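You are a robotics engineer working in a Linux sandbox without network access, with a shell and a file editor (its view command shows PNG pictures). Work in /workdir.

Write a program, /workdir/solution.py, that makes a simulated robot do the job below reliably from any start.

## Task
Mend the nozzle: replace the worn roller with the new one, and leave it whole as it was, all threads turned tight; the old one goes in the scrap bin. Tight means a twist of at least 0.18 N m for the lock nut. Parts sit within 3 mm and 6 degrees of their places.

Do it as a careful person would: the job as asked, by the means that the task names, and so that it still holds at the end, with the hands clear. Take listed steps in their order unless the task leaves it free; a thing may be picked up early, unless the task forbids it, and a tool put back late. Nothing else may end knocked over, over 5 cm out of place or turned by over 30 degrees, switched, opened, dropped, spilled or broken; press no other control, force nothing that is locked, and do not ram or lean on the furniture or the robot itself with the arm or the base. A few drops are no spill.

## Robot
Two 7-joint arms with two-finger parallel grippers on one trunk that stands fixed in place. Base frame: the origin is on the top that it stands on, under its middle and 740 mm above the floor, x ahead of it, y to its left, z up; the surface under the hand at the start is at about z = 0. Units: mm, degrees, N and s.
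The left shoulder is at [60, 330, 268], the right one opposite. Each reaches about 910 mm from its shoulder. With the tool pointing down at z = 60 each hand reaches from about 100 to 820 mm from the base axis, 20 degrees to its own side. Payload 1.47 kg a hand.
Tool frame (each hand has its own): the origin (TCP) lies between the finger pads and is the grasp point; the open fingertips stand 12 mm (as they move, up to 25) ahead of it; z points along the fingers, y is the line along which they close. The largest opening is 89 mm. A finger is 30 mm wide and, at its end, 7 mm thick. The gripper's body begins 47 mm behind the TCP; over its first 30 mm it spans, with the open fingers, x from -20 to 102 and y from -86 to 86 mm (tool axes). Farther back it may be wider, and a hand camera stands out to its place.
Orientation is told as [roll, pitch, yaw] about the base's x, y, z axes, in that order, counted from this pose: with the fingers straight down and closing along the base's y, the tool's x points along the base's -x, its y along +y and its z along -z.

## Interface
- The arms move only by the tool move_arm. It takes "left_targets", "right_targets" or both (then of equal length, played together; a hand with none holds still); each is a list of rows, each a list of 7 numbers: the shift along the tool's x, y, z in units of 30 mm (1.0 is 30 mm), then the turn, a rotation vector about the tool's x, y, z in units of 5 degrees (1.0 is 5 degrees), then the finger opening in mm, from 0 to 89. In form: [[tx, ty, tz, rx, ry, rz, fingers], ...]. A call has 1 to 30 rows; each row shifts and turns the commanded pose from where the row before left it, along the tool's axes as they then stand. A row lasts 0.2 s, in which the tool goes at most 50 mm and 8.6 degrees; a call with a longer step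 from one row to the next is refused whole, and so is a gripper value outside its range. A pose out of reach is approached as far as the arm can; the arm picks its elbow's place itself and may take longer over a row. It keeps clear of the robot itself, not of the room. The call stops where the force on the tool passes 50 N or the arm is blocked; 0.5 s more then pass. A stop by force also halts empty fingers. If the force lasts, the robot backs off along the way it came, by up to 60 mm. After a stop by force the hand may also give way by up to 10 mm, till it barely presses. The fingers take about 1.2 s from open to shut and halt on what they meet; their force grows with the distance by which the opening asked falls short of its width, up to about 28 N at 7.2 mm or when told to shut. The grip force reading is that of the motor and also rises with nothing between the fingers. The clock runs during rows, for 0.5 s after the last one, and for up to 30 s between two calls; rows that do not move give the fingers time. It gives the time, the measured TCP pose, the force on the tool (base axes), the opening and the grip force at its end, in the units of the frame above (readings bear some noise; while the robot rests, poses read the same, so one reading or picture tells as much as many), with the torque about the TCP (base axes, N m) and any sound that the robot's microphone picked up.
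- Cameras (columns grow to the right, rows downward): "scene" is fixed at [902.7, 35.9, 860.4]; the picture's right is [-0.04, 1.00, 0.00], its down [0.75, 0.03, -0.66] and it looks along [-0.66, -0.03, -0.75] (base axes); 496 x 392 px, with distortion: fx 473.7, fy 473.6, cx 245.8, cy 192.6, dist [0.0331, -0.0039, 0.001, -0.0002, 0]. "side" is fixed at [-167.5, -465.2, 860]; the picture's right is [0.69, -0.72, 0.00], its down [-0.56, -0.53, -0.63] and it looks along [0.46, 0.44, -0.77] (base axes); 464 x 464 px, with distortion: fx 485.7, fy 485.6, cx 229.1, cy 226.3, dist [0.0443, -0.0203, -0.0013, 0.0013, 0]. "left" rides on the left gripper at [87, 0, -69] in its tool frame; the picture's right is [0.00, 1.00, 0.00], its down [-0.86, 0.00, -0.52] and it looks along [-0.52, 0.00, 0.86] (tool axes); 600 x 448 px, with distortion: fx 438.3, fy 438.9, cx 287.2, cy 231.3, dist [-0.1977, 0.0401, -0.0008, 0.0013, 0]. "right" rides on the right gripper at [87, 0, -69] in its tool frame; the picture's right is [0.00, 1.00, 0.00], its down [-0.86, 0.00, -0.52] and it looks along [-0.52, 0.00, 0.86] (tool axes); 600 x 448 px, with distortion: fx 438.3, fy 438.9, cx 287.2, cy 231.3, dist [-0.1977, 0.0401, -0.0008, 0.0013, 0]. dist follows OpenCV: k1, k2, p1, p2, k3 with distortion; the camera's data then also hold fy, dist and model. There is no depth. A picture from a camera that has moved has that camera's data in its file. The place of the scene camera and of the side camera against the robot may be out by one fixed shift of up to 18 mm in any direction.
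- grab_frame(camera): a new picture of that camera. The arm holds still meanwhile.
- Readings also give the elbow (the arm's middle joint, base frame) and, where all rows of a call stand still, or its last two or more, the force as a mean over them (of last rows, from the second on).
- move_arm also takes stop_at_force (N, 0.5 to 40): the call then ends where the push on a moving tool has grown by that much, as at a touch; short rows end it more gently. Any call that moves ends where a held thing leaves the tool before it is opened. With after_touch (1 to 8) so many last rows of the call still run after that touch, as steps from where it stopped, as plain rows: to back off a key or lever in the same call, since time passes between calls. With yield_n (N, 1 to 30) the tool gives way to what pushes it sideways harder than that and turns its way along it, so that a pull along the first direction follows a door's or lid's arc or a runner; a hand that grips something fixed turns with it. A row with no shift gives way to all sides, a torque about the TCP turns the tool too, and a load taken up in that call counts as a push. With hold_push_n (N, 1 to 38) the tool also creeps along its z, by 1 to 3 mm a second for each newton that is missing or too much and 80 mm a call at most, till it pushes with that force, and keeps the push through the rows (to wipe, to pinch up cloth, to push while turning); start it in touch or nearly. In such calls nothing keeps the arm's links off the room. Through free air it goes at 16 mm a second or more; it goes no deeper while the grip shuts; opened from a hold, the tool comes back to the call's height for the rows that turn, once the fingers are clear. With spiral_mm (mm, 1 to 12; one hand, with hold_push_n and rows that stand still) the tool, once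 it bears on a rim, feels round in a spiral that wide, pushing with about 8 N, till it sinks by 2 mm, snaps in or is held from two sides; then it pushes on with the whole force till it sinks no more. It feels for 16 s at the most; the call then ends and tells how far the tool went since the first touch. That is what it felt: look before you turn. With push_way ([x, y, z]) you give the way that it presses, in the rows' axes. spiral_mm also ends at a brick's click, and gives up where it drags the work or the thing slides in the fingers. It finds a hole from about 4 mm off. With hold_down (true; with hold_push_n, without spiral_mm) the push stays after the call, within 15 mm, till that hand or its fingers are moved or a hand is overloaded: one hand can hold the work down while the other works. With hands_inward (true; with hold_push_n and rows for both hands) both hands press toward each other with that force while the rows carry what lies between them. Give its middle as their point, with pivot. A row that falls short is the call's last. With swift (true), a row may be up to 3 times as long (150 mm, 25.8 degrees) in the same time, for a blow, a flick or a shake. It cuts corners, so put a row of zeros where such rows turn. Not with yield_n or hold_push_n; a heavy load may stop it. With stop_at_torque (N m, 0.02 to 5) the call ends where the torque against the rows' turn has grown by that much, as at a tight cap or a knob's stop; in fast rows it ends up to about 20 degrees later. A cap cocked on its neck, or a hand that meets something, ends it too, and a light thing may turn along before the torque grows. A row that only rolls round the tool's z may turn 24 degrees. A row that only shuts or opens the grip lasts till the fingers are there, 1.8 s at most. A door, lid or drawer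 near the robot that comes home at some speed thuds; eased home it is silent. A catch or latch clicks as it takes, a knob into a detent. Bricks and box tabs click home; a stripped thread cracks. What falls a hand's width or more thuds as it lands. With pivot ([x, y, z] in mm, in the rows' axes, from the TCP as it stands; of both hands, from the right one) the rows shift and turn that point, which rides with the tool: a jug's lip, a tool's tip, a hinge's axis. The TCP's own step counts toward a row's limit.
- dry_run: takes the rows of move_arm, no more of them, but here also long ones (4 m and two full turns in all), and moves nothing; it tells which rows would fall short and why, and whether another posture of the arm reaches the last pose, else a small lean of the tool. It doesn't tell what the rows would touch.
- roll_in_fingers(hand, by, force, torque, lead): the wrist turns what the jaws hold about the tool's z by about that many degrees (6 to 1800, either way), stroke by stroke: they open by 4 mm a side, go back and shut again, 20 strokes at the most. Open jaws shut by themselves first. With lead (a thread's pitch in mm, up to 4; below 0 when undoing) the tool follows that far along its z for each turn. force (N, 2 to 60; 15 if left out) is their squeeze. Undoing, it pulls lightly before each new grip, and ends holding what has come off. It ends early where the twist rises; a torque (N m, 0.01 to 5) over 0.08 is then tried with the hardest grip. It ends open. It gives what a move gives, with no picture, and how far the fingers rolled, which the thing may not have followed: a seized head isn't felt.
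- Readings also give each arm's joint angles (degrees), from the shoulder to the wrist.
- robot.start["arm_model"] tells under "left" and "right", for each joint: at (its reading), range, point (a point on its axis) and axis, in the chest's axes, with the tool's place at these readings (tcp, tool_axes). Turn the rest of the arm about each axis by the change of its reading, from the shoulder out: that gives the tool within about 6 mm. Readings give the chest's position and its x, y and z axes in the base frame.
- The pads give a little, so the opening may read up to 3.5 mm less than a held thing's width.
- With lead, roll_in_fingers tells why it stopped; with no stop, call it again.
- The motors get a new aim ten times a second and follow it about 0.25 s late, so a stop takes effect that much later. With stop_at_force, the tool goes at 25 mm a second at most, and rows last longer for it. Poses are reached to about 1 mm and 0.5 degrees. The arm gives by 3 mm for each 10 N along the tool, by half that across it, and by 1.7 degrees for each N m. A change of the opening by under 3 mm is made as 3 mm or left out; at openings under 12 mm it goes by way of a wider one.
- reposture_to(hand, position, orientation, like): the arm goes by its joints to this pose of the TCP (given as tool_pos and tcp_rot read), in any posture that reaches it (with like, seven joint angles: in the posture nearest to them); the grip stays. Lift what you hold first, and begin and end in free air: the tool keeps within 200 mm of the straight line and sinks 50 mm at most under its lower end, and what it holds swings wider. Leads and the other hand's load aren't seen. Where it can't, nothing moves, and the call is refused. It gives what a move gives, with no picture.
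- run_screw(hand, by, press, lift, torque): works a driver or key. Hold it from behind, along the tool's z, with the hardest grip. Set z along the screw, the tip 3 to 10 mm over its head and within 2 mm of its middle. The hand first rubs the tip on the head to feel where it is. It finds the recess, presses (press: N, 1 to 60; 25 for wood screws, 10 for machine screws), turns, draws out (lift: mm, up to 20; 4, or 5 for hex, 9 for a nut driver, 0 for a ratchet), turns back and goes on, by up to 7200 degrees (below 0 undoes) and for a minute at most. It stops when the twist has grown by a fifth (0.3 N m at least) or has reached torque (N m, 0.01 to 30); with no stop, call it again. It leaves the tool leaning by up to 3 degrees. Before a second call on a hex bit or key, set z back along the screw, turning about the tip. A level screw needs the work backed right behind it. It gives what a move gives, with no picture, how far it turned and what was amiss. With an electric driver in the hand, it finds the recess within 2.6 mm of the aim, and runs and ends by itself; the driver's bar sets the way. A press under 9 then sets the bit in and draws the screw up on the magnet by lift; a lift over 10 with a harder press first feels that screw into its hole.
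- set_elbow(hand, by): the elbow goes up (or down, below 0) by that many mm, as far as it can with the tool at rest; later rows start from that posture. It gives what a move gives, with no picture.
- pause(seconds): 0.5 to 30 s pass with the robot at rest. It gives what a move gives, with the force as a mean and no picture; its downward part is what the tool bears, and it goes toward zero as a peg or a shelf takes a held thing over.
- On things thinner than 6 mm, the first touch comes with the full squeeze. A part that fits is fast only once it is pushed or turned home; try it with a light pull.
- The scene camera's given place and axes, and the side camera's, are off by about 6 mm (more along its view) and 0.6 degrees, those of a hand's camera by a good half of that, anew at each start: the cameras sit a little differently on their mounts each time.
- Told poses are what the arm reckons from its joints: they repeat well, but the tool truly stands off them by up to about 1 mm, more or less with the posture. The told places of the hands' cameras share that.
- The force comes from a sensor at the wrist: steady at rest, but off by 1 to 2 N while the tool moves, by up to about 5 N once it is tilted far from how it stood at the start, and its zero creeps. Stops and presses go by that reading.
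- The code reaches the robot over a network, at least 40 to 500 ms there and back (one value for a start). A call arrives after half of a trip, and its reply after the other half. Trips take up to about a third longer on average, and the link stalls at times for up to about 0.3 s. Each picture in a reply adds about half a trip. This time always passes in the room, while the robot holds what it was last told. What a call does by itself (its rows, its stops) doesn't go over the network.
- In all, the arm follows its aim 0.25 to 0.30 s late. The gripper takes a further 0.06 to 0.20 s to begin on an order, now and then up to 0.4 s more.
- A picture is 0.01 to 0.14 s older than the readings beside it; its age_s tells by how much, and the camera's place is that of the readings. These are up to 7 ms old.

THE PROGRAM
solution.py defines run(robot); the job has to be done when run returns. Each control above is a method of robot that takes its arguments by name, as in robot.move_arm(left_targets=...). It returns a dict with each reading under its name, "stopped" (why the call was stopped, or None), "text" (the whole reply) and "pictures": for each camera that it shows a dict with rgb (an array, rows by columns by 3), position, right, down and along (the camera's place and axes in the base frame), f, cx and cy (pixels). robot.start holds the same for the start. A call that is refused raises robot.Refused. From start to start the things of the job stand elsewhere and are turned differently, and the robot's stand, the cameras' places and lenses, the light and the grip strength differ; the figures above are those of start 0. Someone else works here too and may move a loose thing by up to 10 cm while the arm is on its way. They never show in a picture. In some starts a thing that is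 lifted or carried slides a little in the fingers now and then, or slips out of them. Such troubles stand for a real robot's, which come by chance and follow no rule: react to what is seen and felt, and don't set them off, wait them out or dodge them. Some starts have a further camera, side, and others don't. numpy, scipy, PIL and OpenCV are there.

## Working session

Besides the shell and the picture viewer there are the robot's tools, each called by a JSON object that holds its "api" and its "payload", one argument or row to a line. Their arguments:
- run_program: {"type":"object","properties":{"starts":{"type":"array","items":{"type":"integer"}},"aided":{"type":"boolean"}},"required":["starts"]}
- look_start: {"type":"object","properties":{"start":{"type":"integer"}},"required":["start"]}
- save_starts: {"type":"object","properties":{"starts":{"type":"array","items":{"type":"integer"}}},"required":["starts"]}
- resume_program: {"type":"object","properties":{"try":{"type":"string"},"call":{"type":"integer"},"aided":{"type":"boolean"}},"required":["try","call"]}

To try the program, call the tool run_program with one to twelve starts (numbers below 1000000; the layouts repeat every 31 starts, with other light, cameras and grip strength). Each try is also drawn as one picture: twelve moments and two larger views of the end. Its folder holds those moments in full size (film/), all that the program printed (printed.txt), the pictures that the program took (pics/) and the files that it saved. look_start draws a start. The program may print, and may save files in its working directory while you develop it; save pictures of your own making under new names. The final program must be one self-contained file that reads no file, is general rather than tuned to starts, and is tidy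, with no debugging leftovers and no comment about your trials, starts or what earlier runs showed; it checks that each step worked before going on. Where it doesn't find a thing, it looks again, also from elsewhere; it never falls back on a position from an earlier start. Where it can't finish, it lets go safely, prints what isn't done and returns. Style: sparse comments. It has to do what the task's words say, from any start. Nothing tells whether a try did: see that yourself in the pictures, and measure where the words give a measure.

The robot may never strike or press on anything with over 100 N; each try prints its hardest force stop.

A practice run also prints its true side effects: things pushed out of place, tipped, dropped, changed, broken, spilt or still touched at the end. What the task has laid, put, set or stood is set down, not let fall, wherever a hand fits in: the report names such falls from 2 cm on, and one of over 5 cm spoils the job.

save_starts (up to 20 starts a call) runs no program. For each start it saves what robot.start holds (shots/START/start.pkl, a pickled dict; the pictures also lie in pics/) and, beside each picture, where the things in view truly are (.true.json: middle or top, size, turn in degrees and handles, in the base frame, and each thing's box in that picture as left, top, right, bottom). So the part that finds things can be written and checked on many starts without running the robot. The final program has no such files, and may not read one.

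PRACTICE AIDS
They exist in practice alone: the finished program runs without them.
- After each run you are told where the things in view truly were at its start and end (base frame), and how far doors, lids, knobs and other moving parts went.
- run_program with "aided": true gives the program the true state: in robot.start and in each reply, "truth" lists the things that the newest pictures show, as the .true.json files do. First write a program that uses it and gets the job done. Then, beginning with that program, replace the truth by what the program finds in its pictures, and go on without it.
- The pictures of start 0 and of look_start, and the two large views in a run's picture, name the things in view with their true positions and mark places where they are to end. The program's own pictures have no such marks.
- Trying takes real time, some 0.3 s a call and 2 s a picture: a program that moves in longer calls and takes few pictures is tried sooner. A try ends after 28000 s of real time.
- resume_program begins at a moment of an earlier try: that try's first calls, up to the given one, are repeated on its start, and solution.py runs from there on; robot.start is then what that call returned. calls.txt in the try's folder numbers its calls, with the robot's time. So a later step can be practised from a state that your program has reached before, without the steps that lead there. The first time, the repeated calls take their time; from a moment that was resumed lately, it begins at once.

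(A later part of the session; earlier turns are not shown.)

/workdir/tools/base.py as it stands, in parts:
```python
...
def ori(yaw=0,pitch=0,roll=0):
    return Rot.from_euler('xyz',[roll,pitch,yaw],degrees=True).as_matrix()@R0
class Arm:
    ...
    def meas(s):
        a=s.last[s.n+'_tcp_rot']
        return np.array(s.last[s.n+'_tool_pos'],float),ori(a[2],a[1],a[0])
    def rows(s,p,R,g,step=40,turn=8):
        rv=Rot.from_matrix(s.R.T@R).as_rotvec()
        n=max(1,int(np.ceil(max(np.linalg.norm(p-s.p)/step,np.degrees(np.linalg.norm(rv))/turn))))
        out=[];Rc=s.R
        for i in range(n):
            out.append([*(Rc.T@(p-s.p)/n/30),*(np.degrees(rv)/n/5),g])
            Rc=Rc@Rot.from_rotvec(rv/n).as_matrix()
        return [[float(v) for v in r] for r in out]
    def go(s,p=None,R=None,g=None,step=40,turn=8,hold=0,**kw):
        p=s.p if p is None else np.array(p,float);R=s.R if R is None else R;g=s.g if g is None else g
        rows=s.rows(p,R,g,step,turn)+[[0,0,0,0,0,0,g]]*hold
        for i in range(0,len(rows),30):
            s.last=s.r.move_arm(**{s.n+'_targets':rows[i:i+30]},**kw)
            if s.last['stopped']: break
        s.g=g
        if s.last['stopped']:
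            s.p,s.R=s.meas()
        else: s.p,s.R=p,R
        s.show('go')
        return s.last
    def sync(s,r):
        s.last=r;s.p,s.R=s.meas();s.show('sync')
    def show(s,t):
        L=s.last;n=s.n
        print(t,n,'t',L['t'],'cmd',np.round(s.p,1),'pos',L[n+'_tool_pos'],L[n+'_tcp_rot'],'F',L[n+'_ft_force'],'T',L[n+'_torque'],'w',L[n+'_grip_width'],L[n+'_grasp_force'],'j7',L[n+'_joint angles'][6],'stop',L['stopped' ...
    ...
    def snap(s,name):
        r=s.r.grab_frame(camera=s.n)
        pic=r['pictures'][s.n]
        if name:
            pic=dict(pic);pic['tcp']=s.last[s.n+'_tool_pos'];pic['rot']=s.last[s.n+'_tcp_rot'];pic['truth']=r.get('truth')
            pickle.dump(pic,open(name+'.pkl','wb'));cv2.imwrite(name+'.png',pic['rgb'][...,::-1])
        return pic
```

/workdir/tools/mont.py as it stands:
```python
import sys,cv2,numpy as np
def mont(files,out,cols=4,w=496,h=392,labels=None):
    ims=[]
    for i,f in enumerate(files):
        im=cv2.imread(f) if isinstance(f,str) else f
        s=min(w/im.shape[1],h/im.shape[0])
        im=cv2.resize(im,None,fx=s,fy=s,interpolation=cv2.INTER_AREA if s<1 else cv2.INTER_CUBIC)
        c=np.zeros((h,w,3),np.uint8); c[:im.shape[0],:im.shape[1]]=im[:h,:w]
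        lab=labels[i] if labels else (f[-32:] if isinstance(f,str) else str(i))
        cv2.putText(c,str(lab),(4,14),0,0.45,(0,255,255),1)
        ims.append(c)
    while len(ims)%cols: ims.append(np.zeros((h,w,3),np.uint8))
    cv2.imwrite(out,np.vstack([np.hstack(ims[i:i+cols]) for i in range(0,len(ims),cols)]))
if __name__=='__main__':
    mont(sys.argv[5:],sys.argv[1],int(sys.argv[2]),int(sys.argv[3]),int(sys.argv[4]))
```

View /workdir/view/m1.png

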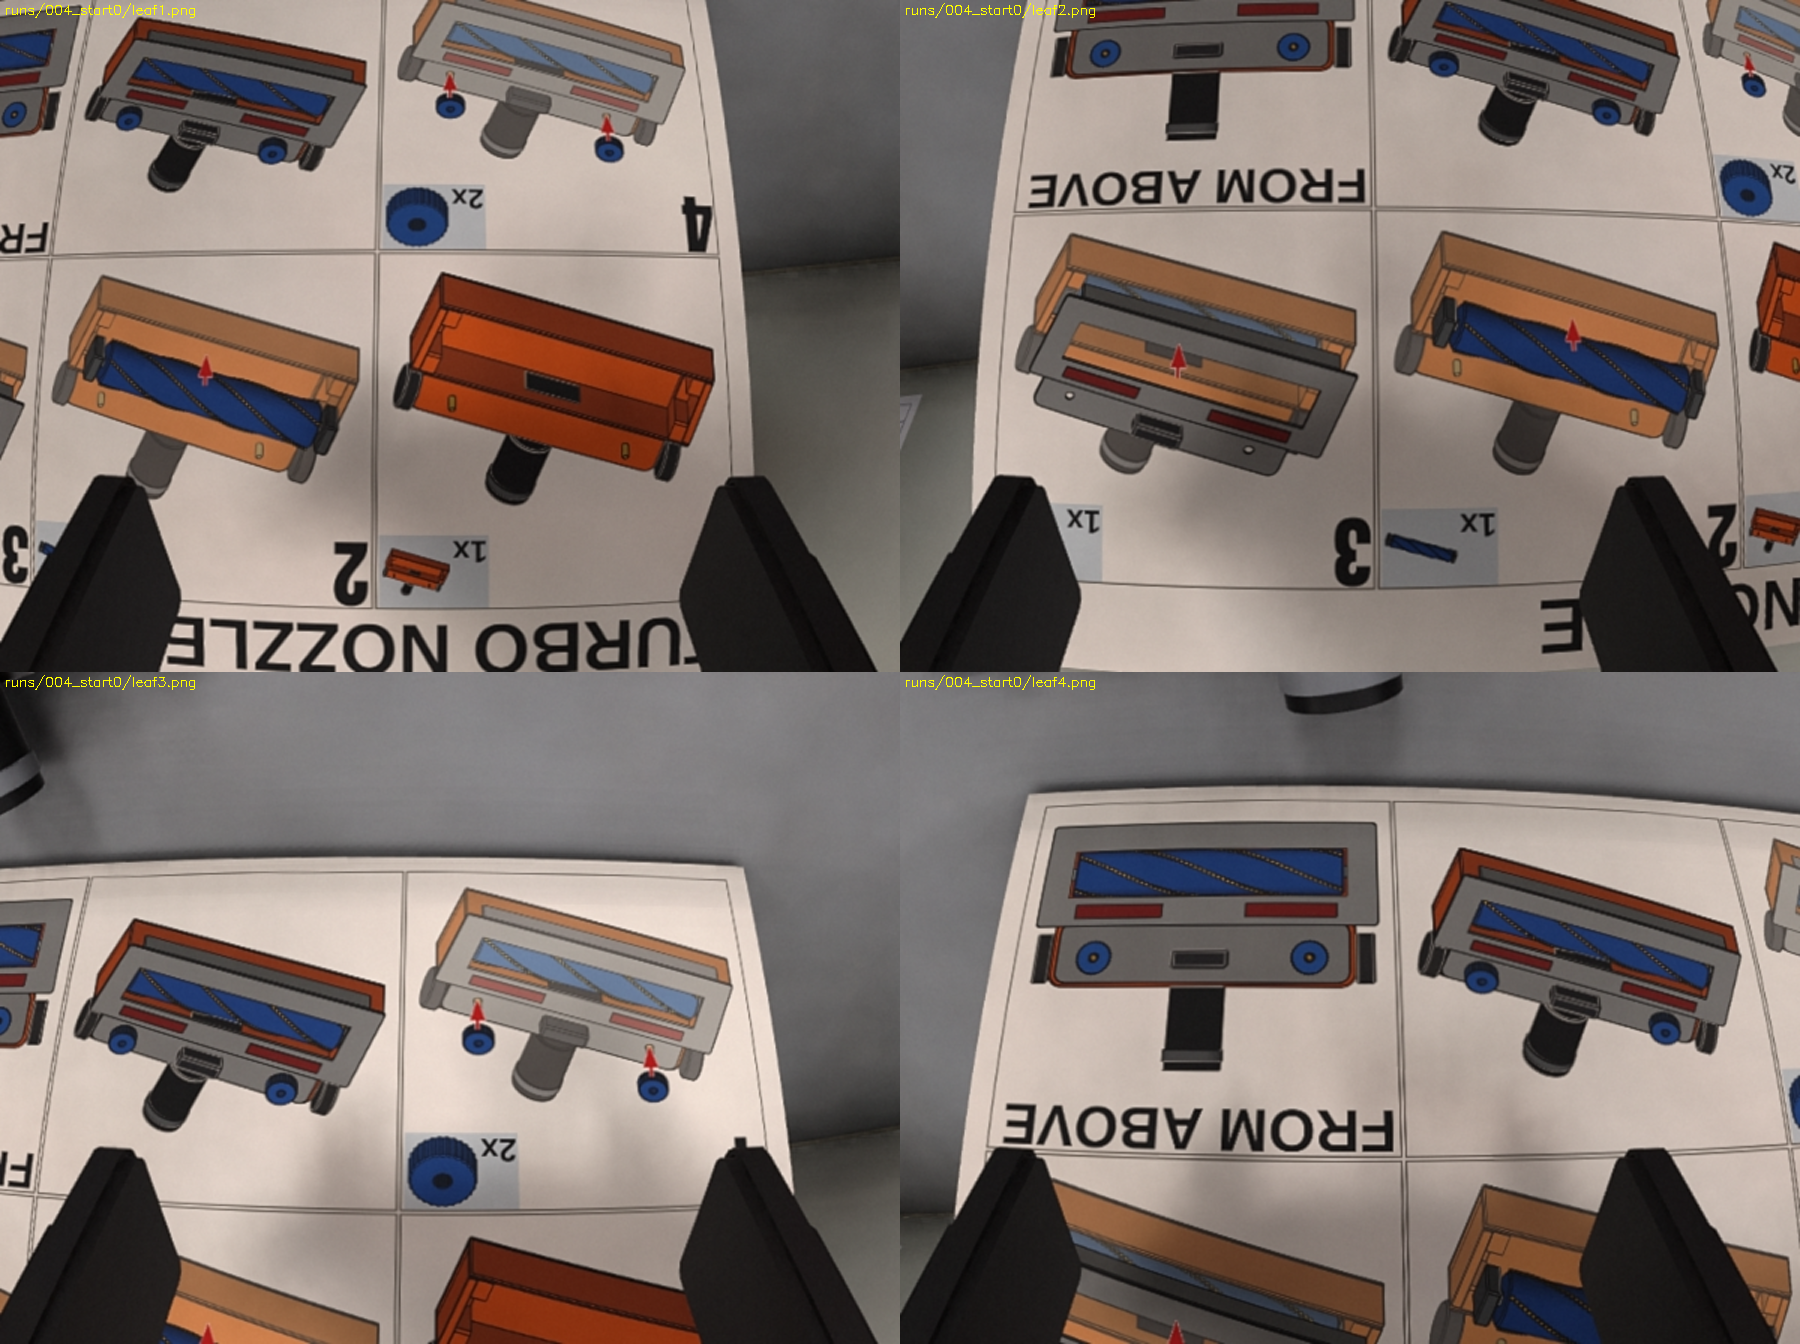

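View /workdir/view/m2.png

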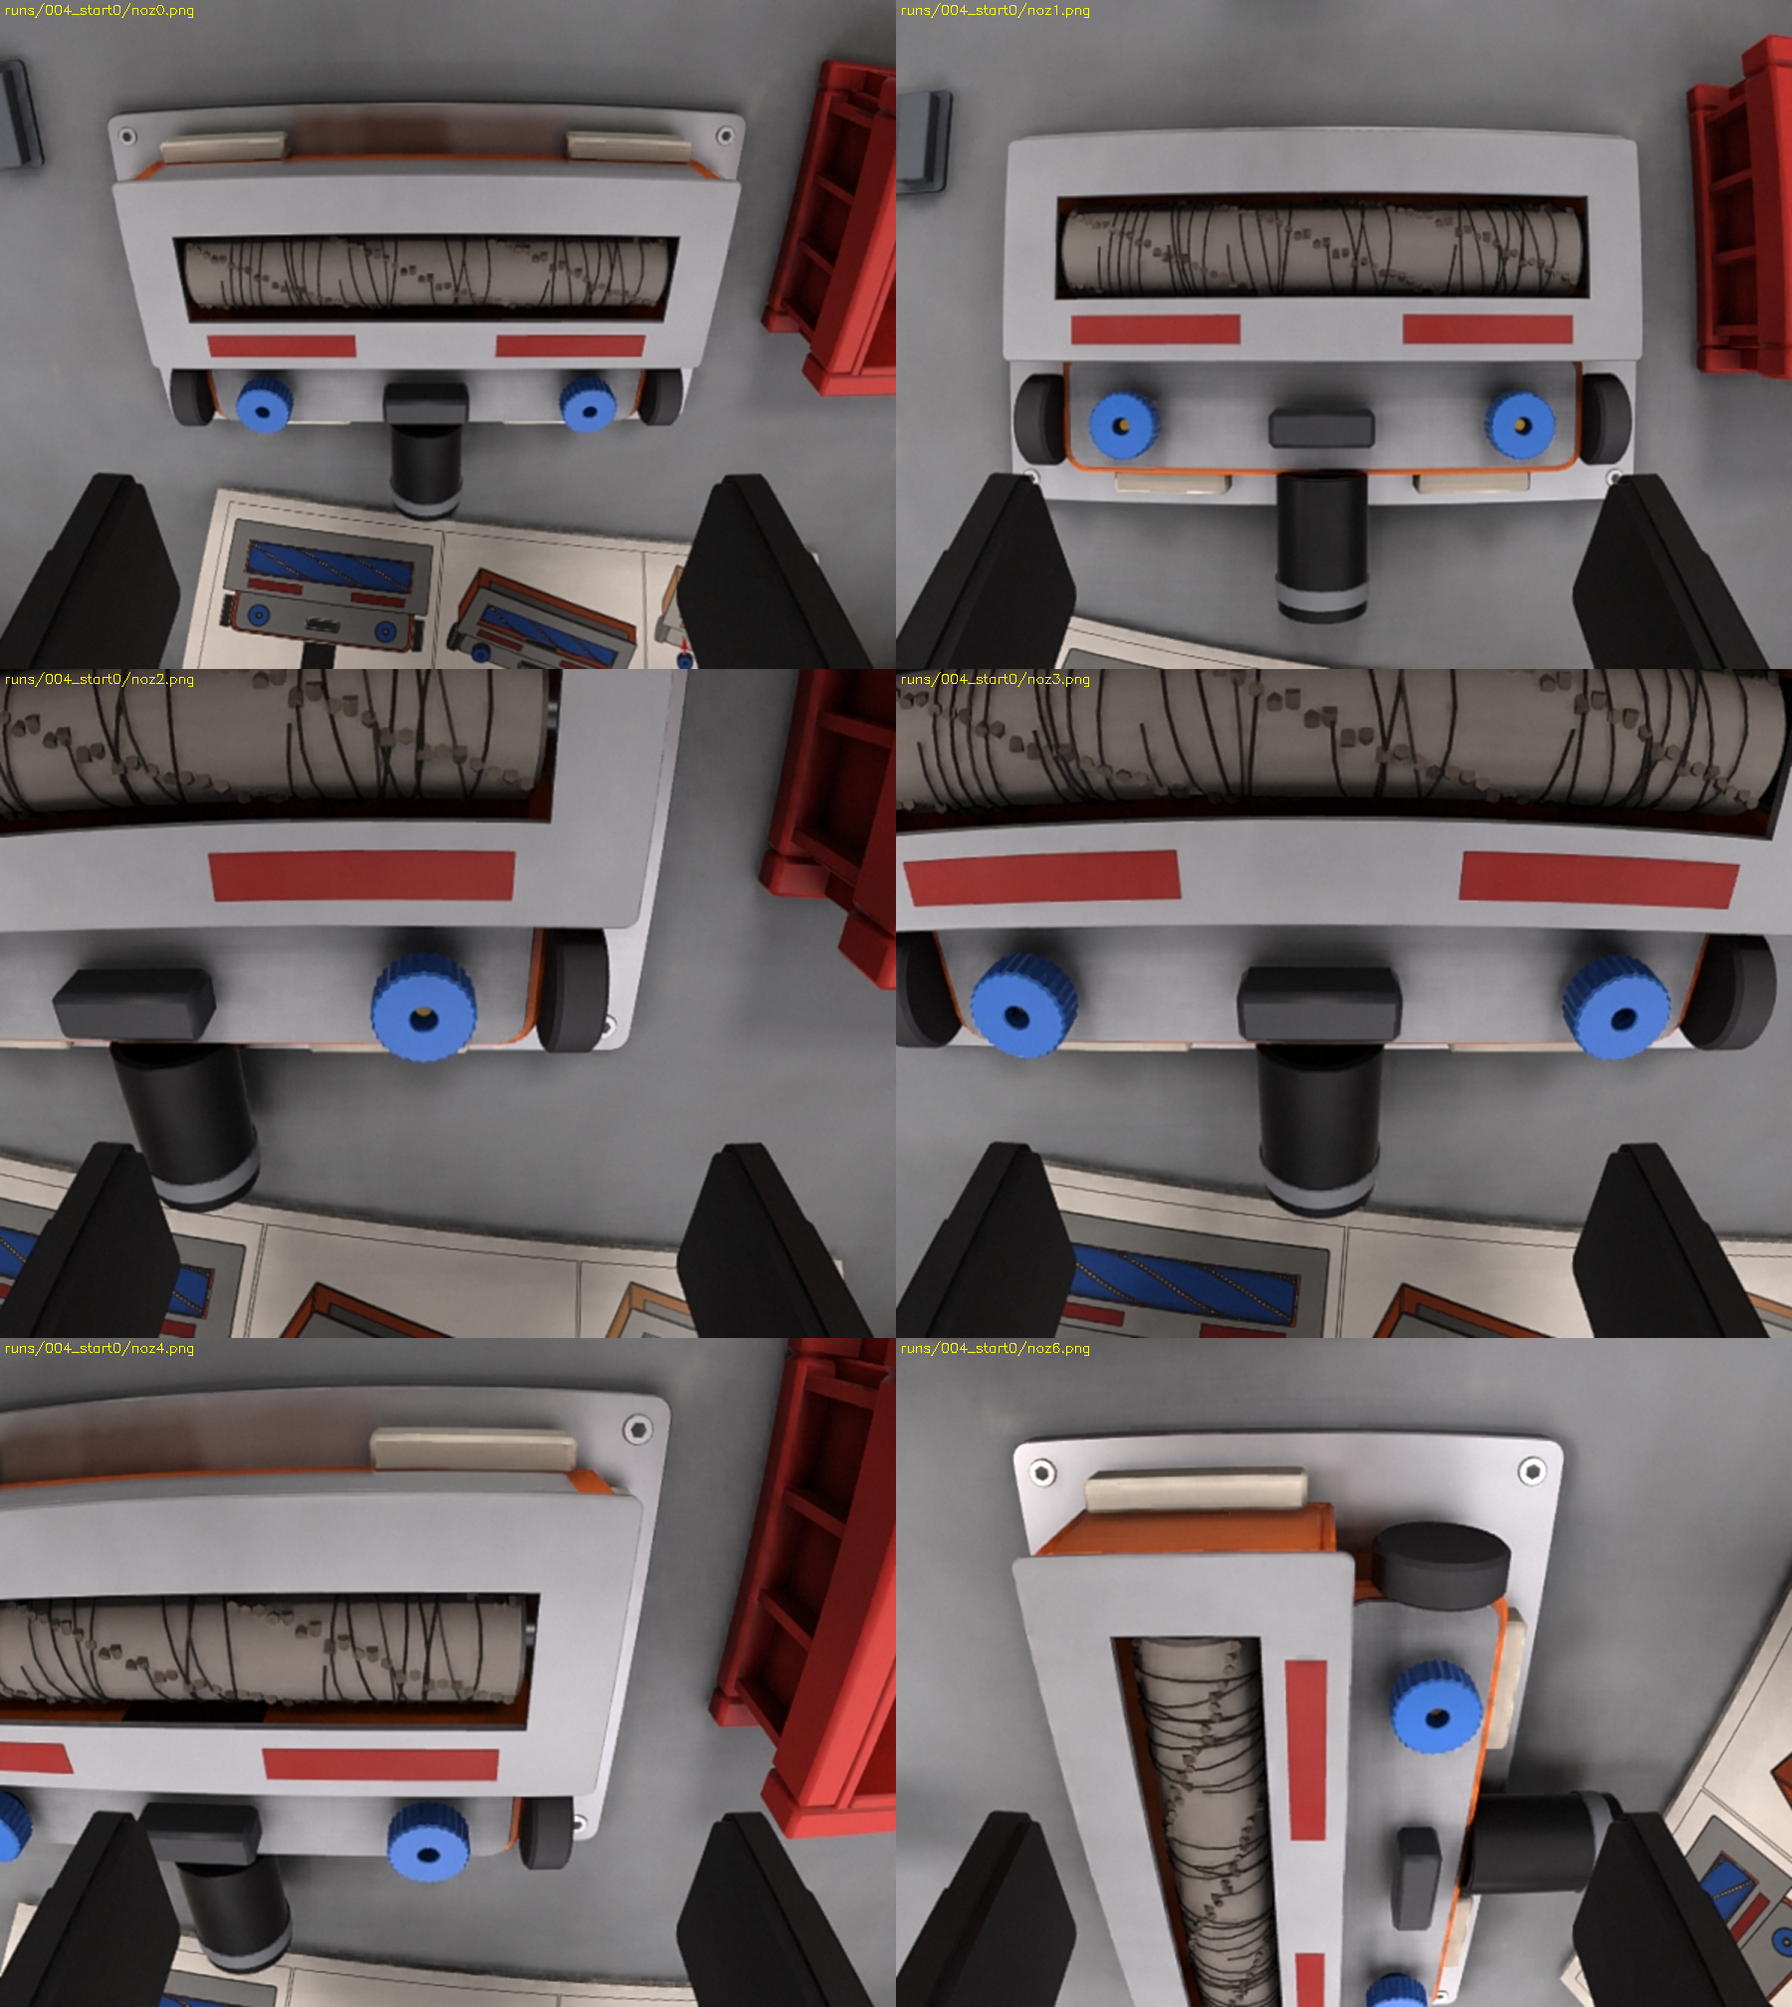

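View /workdir/view/m3.png

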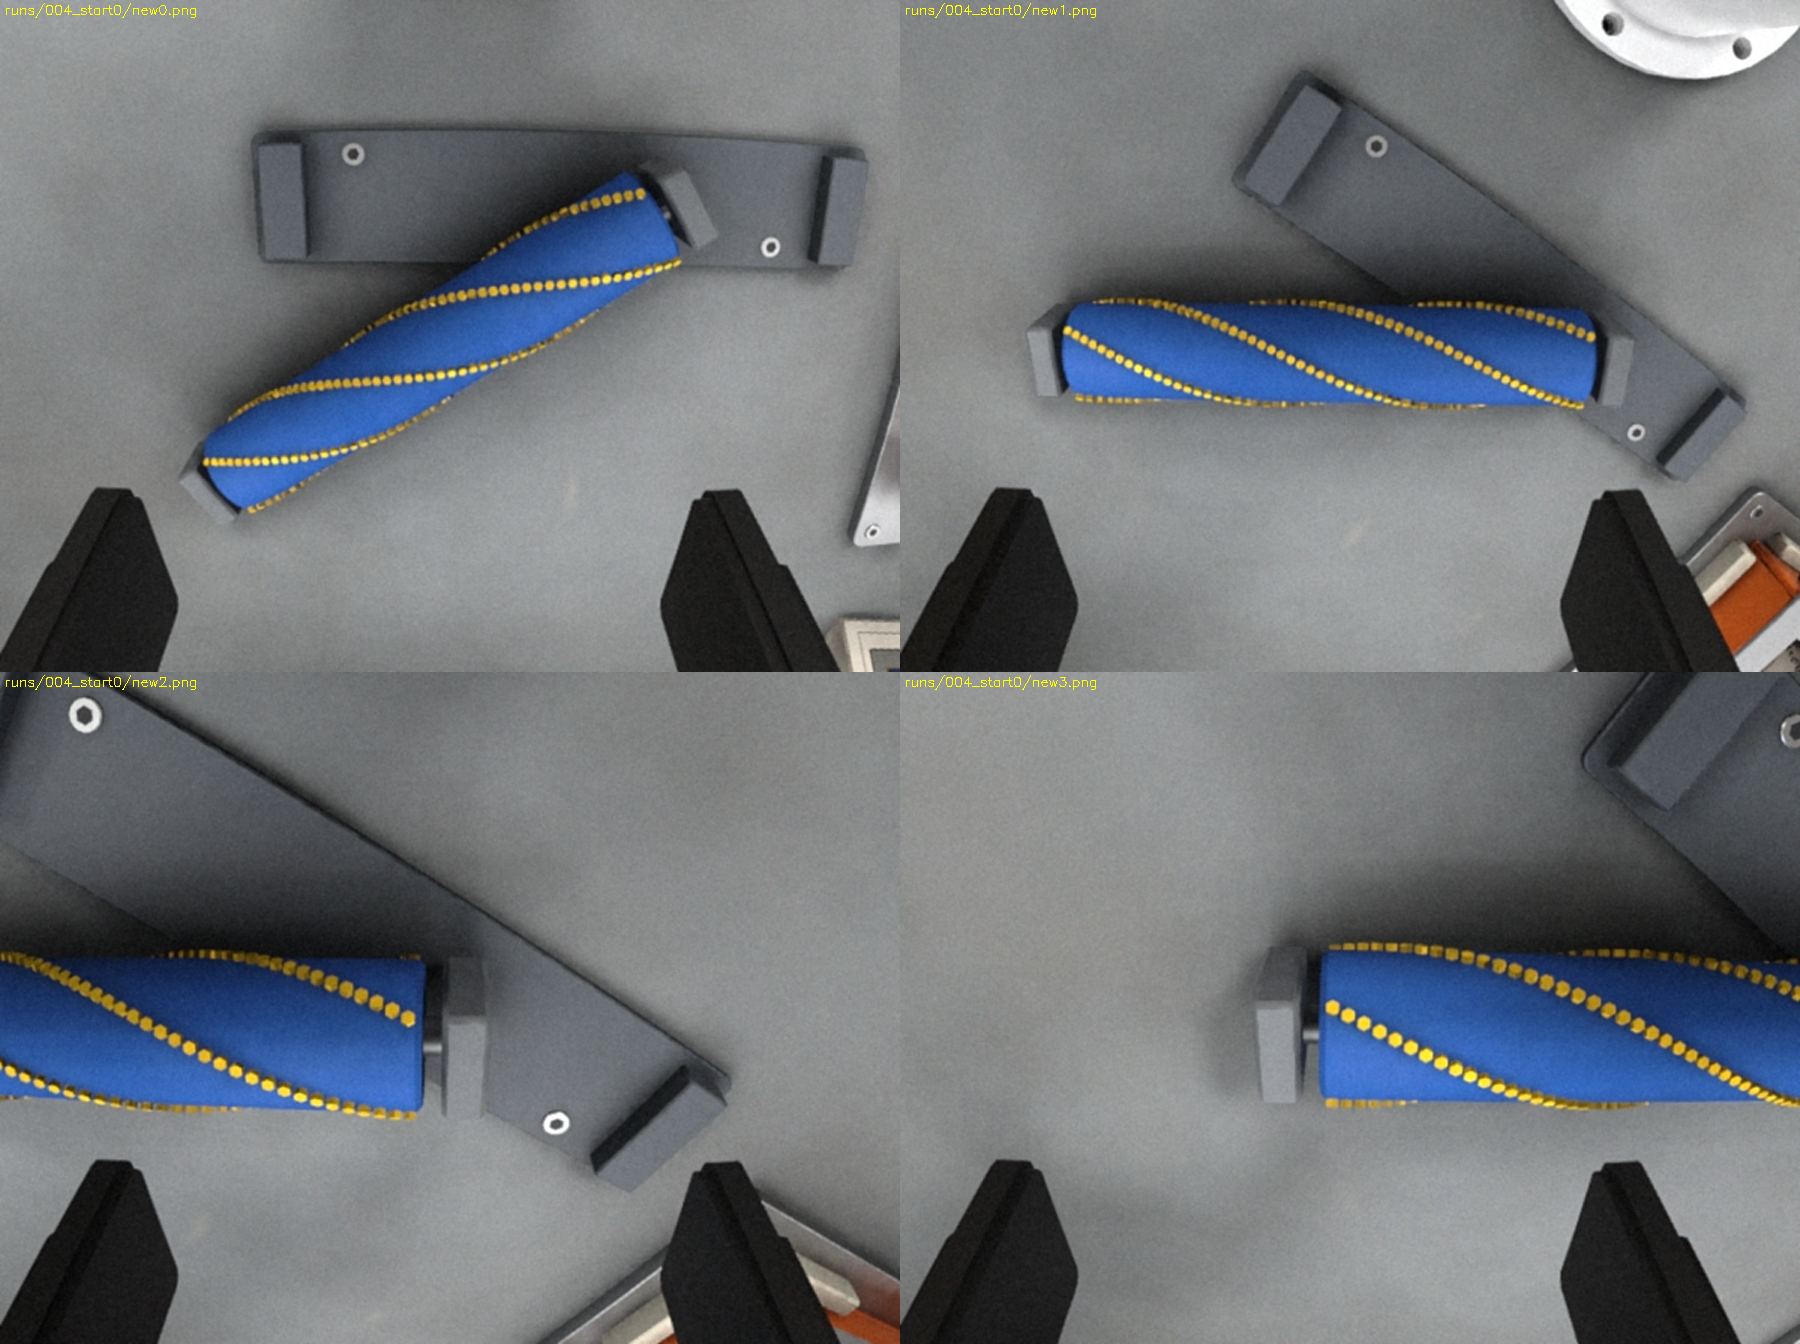

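```bash
cd /workdir; cat > tools/cam.py <<'E'
import numpy as np, cv2, pickle, json
def load(f):
    if f.endswith('.pkl'): return pickle.load(open(f,'rb'))
    p=json.load(open(f[:-4]+'.json')); p={k:(np.array(v) if isinstance(v,list) else v) for k,v in p.items()}
    p['rgb']=cv2.imread(f)[...,::-1].copy(); return p
def Rm(p):
    M=np.array([p['right'],p['down'],p['along']],float);u,_,v=np.linalg.svd(M);return u@v
def proj(p,X):
    X=np.asarray(X,float);c=(X-p['position'])@Rm(p).T
    x=c[...,0]/c[...,2];y=c[...,1]/c[...,2];k1,k2,p1,p2,k3=p['dist'];r=x*x+y*y
    d=1+k1*r+k2*r*r+k3*r**3
    return np.stack([p['f']*(x*d+2*p1*x*y+p2*(r+2*x*x))+p['cx'],p['fy']*(y*d+p1*(r+2*y*y)+2*p2*x*y)+p['cy']],-1)
def ray(p,uv):
    uv=np.asarray(uv,float);K=np.array([[p['f'],0,p['cx']],[0,p['fy'],p['cy']],[0,0,1]])
    n=cv2.undistortPointsIter(uv.reshape(-1,1,2),K,np.array(p['dist'],float),None,None,(3,40,1e-9)).reshape(-1,2)
    d=np.c_[n,np.ones(len(n))]@Rm(p);d/=np.linalg.norm(d,axis=1)[:,None]
    return d.reshape(uv.shape[:-1]+(3,))
def onz(p,uv,z):
    d=ray(p,uv);return p['position']+d*((z-p['position'][2])/d[...,2])[...,None]
def tri(obs):
    A=np.zeros((3,3));b=np.zeros(3)
    for p,uv in obs:
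        d=ray(p,uv);M=np.eye(3)-np.outer(d,d);A+=M;b+=M@p['position']
    X=np.linalg.solve(A,b);return X,[np.round(proj(p,X)-uv,1) for p,uv in obs]
def ortho(p,z,x0,x1,y0,y1,s=4,grid=10):
    xs=np.arange(x0,x1,1/s);ys=np.arange(y0,y1,1/s)
    X=np.stack([*np.meshgrid(xs,ys,indexing='ij'),np.full((len(xs),len(ys)),z)],-1)
    uv=proj(p,X).astype(np.float32)
    im=cv2.remap(p['rgb'][...,::-1].copy(),uv[...,0],uv[...,1],cv2.INTER_CUBIC)
    if grid:
        o=im.copy()
        for x in range(int(np.ceil(x0/grid)*grid),int(x1),grid):
            cv2.line(o,(0,int((x-x0)*s)),(im.shape[1],int((x-x0)*s)),(0,255,0),1)
        for y in range(int(np.ceil(y0/grid)*grid),int(y1),grid):
            cv2.line(o,(int((y-y0)*s),0),(int((y-y0)*s),im.shape[0]),(0,255,0),1)
        im=cv2.addWeighted(im,.8,o,.2,0)
        for x in range(int(np.ceil(x0/grid)*grid),int(x1),grid): cv2.putText(im,str(x),(0,int((x-x0)*s)+4),0,.4,(0,255,255),1)
        for y in range(int(np.ceil(y0/grid/2)*grid*2),int(y1),grid*2): cv2.putText(im,str(y),(int((y-y0)*s)-10,10),0,.4,(0,255,255),1)
    return im
def crop(p,u0,u1,v0,v1,s=4,gam=1):
    im=p['rgb'][v0:v1,u0:u1,::-1]
    if gam!=1: im=(255*(im/255.)**gam).astype(np.uint8)
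    im=cv2.resize(im,None,fx=s,fy=s,interpolation=cv2.INTER_CUBIC)
    for u in range(int(np.ceil(u0/20)*20),u1,20):
        x=int((u-u0+.5)*s);cv2.line(im,(x,0),(x,8),(0,255,255),1);cv2.putText(im,str(u),(x-10,20),0,.4,(0,255,255),1)
    for v in range(int(np.ceil(v0/20)*20),v1,20):
        y=int((v-v0+.5)*s);cv2.line(im,(0,y),(8,y),(0,255,255),1);cv2.putText(im,str(v),(10,y+4),0,.4,(0,255,255),1)
    return im
E
cat > /tmp/a.py <<'E'
import sys;sys.path.insert(0,'tools')
from cam import *
D='runs/004_start0/'
p=load(D+'noz1.pkl');q=load(D+'noz0.pkl')
cv2.imwrite('view/m1.png',np.vstack([ortho(p,55,230,390,-120,160,5),ortho(q,55,230,390,-120,160,5)]))
E
python3 /tmp/a.py
```

```text
(no output)
```

View /workdir/view/m1.png

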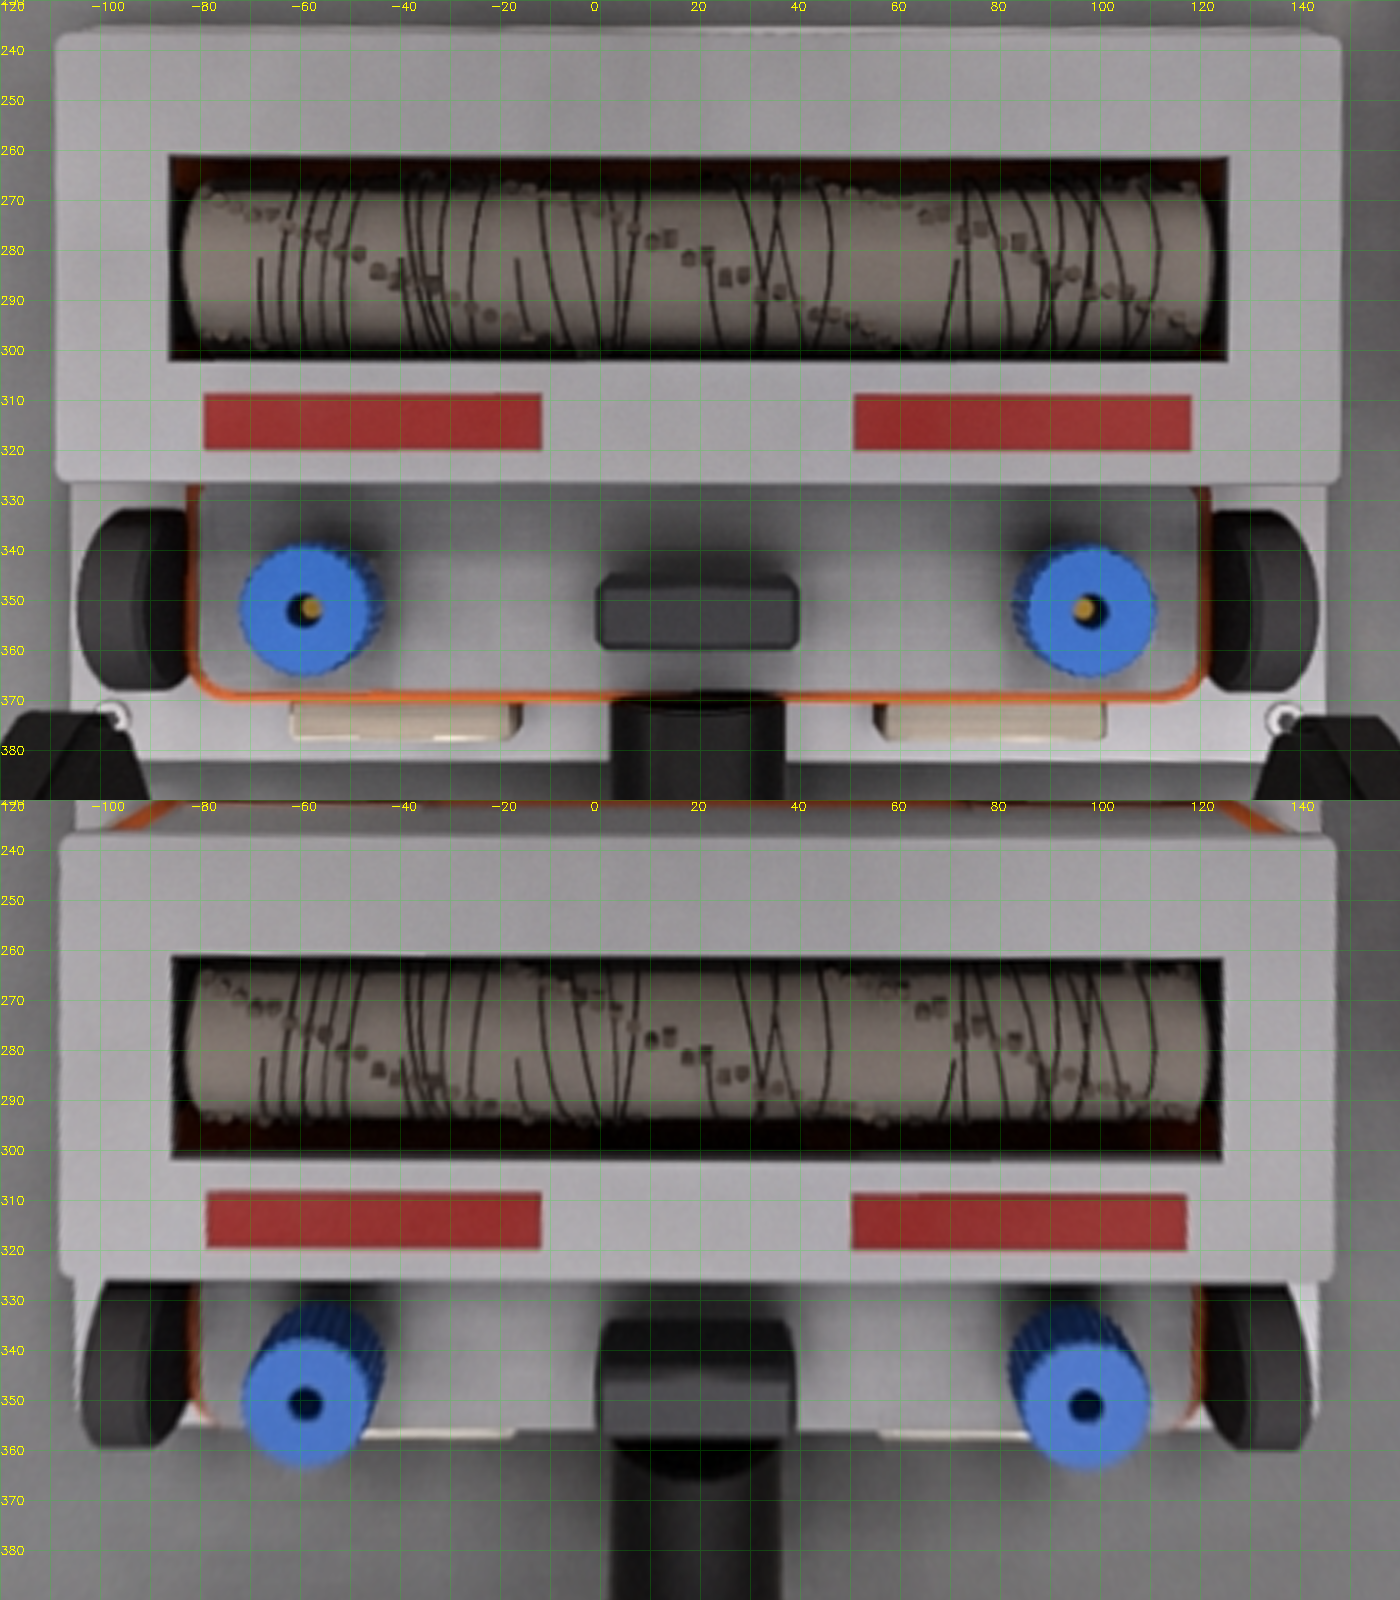

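```bash
cd /workdir; cat tools/base.py > solution.py; cat >> solution.py <<'E'
def run(robot):
    L=Arm(robot,'left');Rr=Arm(robot,'right')
    L.go([330,60,200],ori(90),g=33)
    L.go([330,60,200],ori(180),g=33)
    Rr.go([330,-250,250],ori(-90))
    R=ori(90,0,0)
    R=Rot.from_euler('x',45,degrees=True).as_matrix()@R
    print(robot.dry_run(right_targets=Rr.rows(Rr.p,R,89)[:30])['text'])
    Rr.go(R=ori(0));Rr.go(R=ori(90));Rr.go(R=R)
    al=R@np.array([-.517,0,.856])
    cam=np.array([330,40,190])-al*220
    Rr.go(cam-R@np.array([87,0,-69.]),R)
    Rr.snap('f0')
    L.go(R=ori(90));L.go([330,75,200]);Rr.snap('f1')
    L.go(g=0,hold=3);L.snap('c0')
    L.go(g=25,hold=3);L.snap('c25')
    L.go(g=40,hold=3);L.snap('c40')
E
```

```text
(no output)
```

{"api": "run_program", "payload": {
  "starts": [0],
  "aided": true
}}

```text
start 0: the program ran to its end; ended at 31 s after 18 calls; force stops 0; side effects: none; picture: runs/005_start0/film.png
truly, at the start (base frame, mm): new roller middle [277.0, -348.0, 23.0], turned 124.0 degrees; sole plate middle [306.0, 20.0, 45.0], turned -90.0 degrees; lock nut middle [352.0, 96.0, 46.0], turned -90.0 degrees; lock nut middle [352.0, -56.0, 46.0], turned -90.0 degrees; worn roller middle [284.0, 20.0, 36.0], turned -90.0 degrees; scrap bin top [265.0, 345.0, 8.0], turned -90.0 degrees; turbo nozzle middle [339.0, 20.0, 31.0], turned -90.0 degrees; scrap bin middle [265.0, 345.0, 35.0], turned -90.0 degrees; leaflet middle [581.0, 81.0, 133.0], turned -100.0 degrees
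truly, at the end (base frame, mm): new roller middle [277.0, -348.0, 23.0], turned 124.0 degrees; sole plate middle [306.0, 20.0, 45.0], turned -90.0 degrees; lock nut middle [352.0, 96.0, 46.0], turned -90.0 degrees; lock nut middle [352.0, -56.0, 46.0], turned -90.0 degrees; worn roller middle [284.0, 20.0, 36.0], turned -90.0 degrees; scrap bin top [265.0, 345.0, 8.0], turned -90.0 degrees; turbo nozzle middle [339.0, 20.0, 31.0], turned -90.0 degrees; leaflet middle [581.0, 81.0, 133.0], turned -100.0 degrees; scrap bin middle [265.0, 345.0, 35.0], turned -90.0 degrees
go left t 3.1 cmd [330.  60. 200.] pos [330.1, 59.7, 200.4] [-0.2, -0.3, 90.1] F [-0.4, 0.2, -0.1] T [-0.03, -0.06, 0.0] w 33.3 0.0 j7 -45.5 stop None pics []
go left t 6.2 cmd [330.  60. 200.] pos [330.1, 59.8, 199.7] [0.0, 0.1, -180.0] F [-0.3, 0.2, -0.2] T [-0.02, -0.04, 0.01] w 33.3 0.0 j7 41.3 stop None pics []
go right t 9.2 cmd [ 330. -250.  250.] pos [330.0, -250.4, 249.7] [0.1, -0.2, -90.2] F [-0.2, 0.2, -0.3] T [-0.03, -0.02, 0.0] w 88.7 0.0 j7 -67.2 stop None pics []
right hand would fall short: row 19, 20, 21, 22, 23 (row 19: joint 2, 7 at its end (1 is at the shoulder); short by 1.0 mm and 7.0 degrees; another posture of the arm reaches the last pose)
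go right t 12.4 cmd [ 330. -250.  250.] pos [330.5, -249.9, 249.9] [0.1, -0.1, 0.0] F [-0.3, 0.1, -0.5] T [-0.01, -0.04, 0.01] w 88.7 0.0 j7 -144.9 stop None pics []
go right t 16.3 cmd [ 330. -250.  250.] pos [330.1, -250.6, 250.1] [-0.1, -0.2, 90.2] F [0.4, 0.3, -0.7] T [-0.04, 0.07, 0.01] w 88.7 0.0 j7 -175.6 stop None pics []
go right t 18.1 cmd [ 330. -250.  250.] pos [328.8, -248.7, 251.2] [0.2, -5.9, 89.8] F [-0.6, 0.1, -0.1] T [0.0, -0.08, 0.0] w 88.7 0.0 j7 -175.3 stop None pics []
go right t 19.8 cmd [330.  -63.3 255.5] pos [328.8, -100.8, 137.4] [0.2, -5.3, 89.7] F [-0.3, -0.2, -0.2] T [0.04, -0.06, 0.0] w 88.7 0.1 j7 -173.8 stop None pics []
go left t 23.1 cmd [330.  60. 200.] pos [330.4, 59.8, 199.8] [-0.1, 0.2, 90.2] F [-0.3, 0.1, -0.3] T [-0.02, -0.04, -0.01] w 33.3 0.0 j7 -46.2 stop None pics []
go left t 24.0 cmd [330.  75. 200.] pos [330.0, 75.4, 199.3] [-0.1, 0.3, 90.3] F [-0.2, 0.2, -0.4] T [-0.02, -0.05, 0.0] w 33.3 0.1 j7 -47.8 stop None pics []
go left t 26.3 cmd [330.  75. 200.] pos [330.1, 75.1, 199.5] [-0.1, 0.2, 90.3] F [-0.4, 0.2, -0.2] T [-0.04, -0.06, 0.0] w 0.0 21.6 j7 -47.7 stop None pics []
go left t 28.8 cmd [330.  75. 200.] pos [330.1, 75.1, 199.5] [-0.1, 0.2, 90.3] F [-0.3, 0.3, -0.1] T [-0.05, -0.05, 0.0] w 24.8 0.0 j7 -47.7 stop None pics []
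go left t 30.8 cmd [330.  75. 200.] pos [330.1, 75.1, 199.5] [-0.1, 0.2, 90.3] F [-0.3, 0.1, -0.2] T [-0.01, -0.05, 0.0] w 40.1 0.0 j7 -47.7 stop None pics []
```

```bash
cd /workdir; D=runs/005_start0; python3 tools/mont.py view/m1.png 3 600 448 $D/{f0,f1,c0,c25,c40}.png $D/film/05*
```

```text
(no output)
```

View /workdir/view/m1.png

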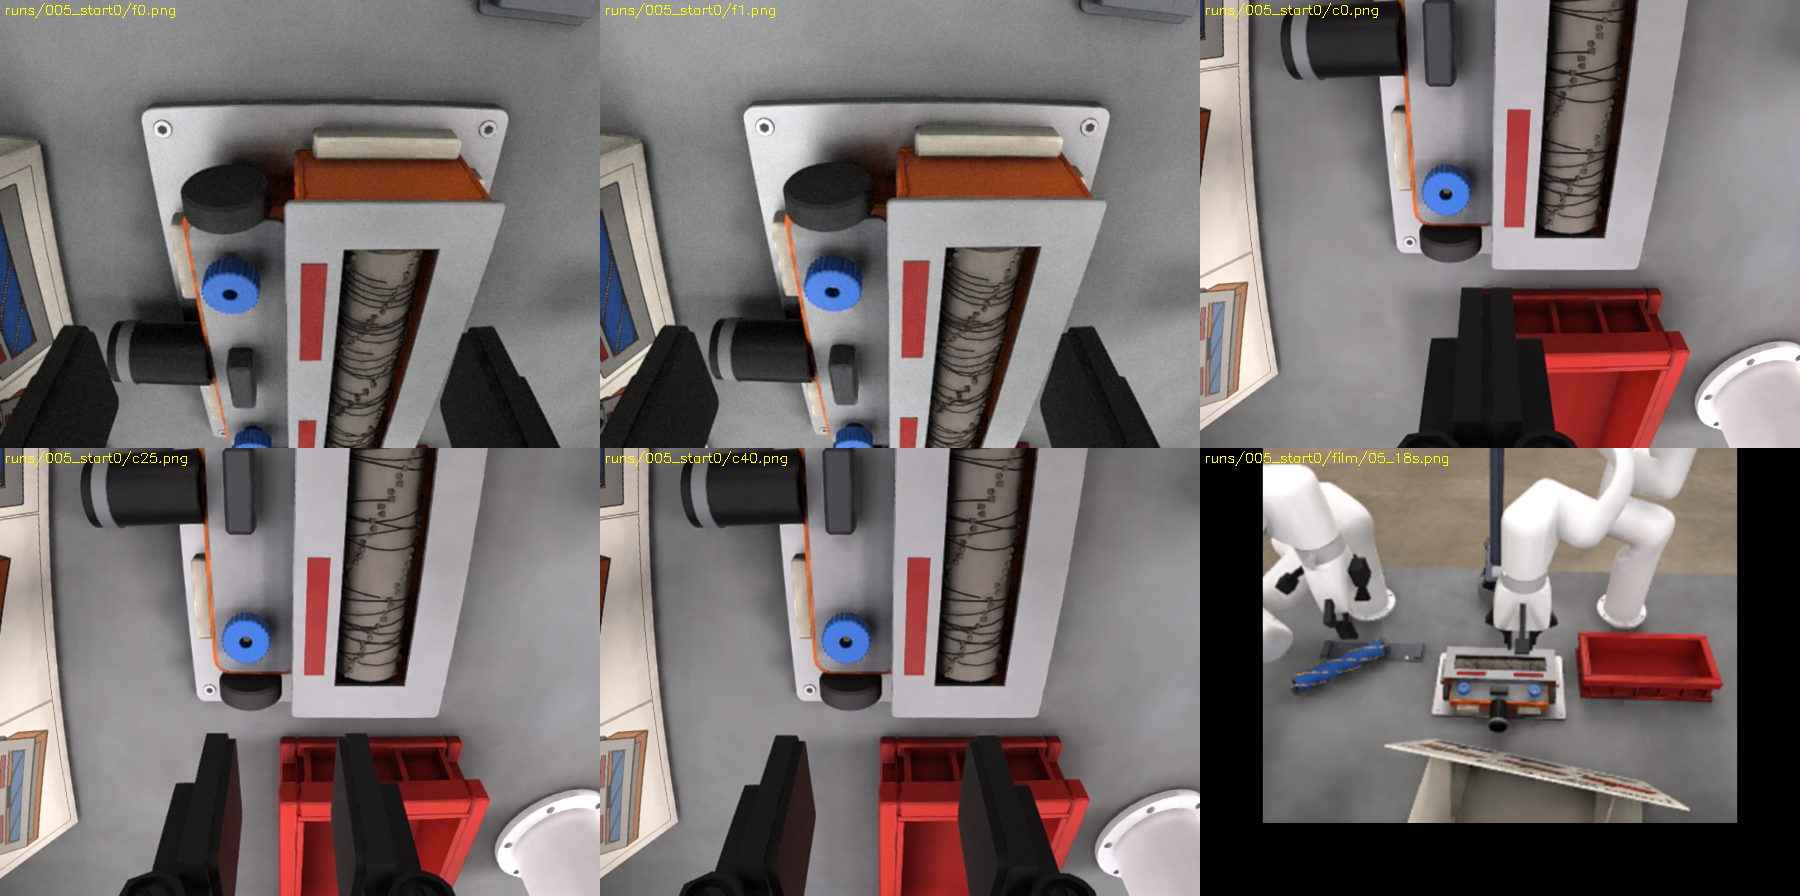

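```bash
cd /workdir; python3 - <<'E'
s=open('tools/base.py').read()
s=s.replace("""        if s.last['stopped']:
            s.p,s.R=s.meas()
""","""        mp,mR=s.meas()
        if s.last['stopped'] or np.linalg.norm(mp-p)>4 or Rot.from_matrix(mR.T@R).magnitude()>.04:
            s.p,s.R=mp,mR;print('  !!',[l for l in s.last['text'].split('\\n') if not l.startswith(('left_','right_','chest','t:'))])
""")
s=s.replace("s.last=r;s.p,s.R=s.meas();s.show('sync')","s.last=r;s.p,s.R=s.meas();s.show('sync');print('  >>',[l for l in r['text'].split('\\n') if not l.startswith(('left_','right_','chest','t:'))])")
s+='''
def truth(robot,names=None):
    r=robot.grab_frame(camera='scene')
    T=r['truth']
    T=T['things'] if isinstance(T,dict) else T
    for t in T:
        if 'centre' in t and (names is None or t['name'] in names): print('    truth',t['name'],t['centre'],t['yaw'],t['tilt'],t['foot_top_z'])
    return T
'''
open('tools/base.py','w').write(s)
E
cat tools/base.py > solution.py; cat >> solution.py <<'E'
def run(robot):
    L=Arm(robot,'left');Rr=Arm(robot,'right')
    Rr.go([330,-330,300])
    L.go([352,96,110],ori(0),g=33)
    L.go([352,96,71],stop_at_force=8)
    L.snap('a0')
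    L.sync(robot.roll_in_fingers(hand='left',by=-90,force=30,lead=-1.0))
    print(L.last.keys())
    truth(robot,['lock nut'])
    L.snap('a1')
    L.sync(robot.roll_in_fingers(hand='left',by=-360,force=30,lead=-1.0))
    truth(robot,['lock nut'])
    L.snap('a2')
    L.sync(robot.roll_in_fingers(hand='left',by=-1800,force=30,lead=-1.0))
    truth(robot,['lock nut'])
    L.snap('a3')
E
```

```text
(no output)
```

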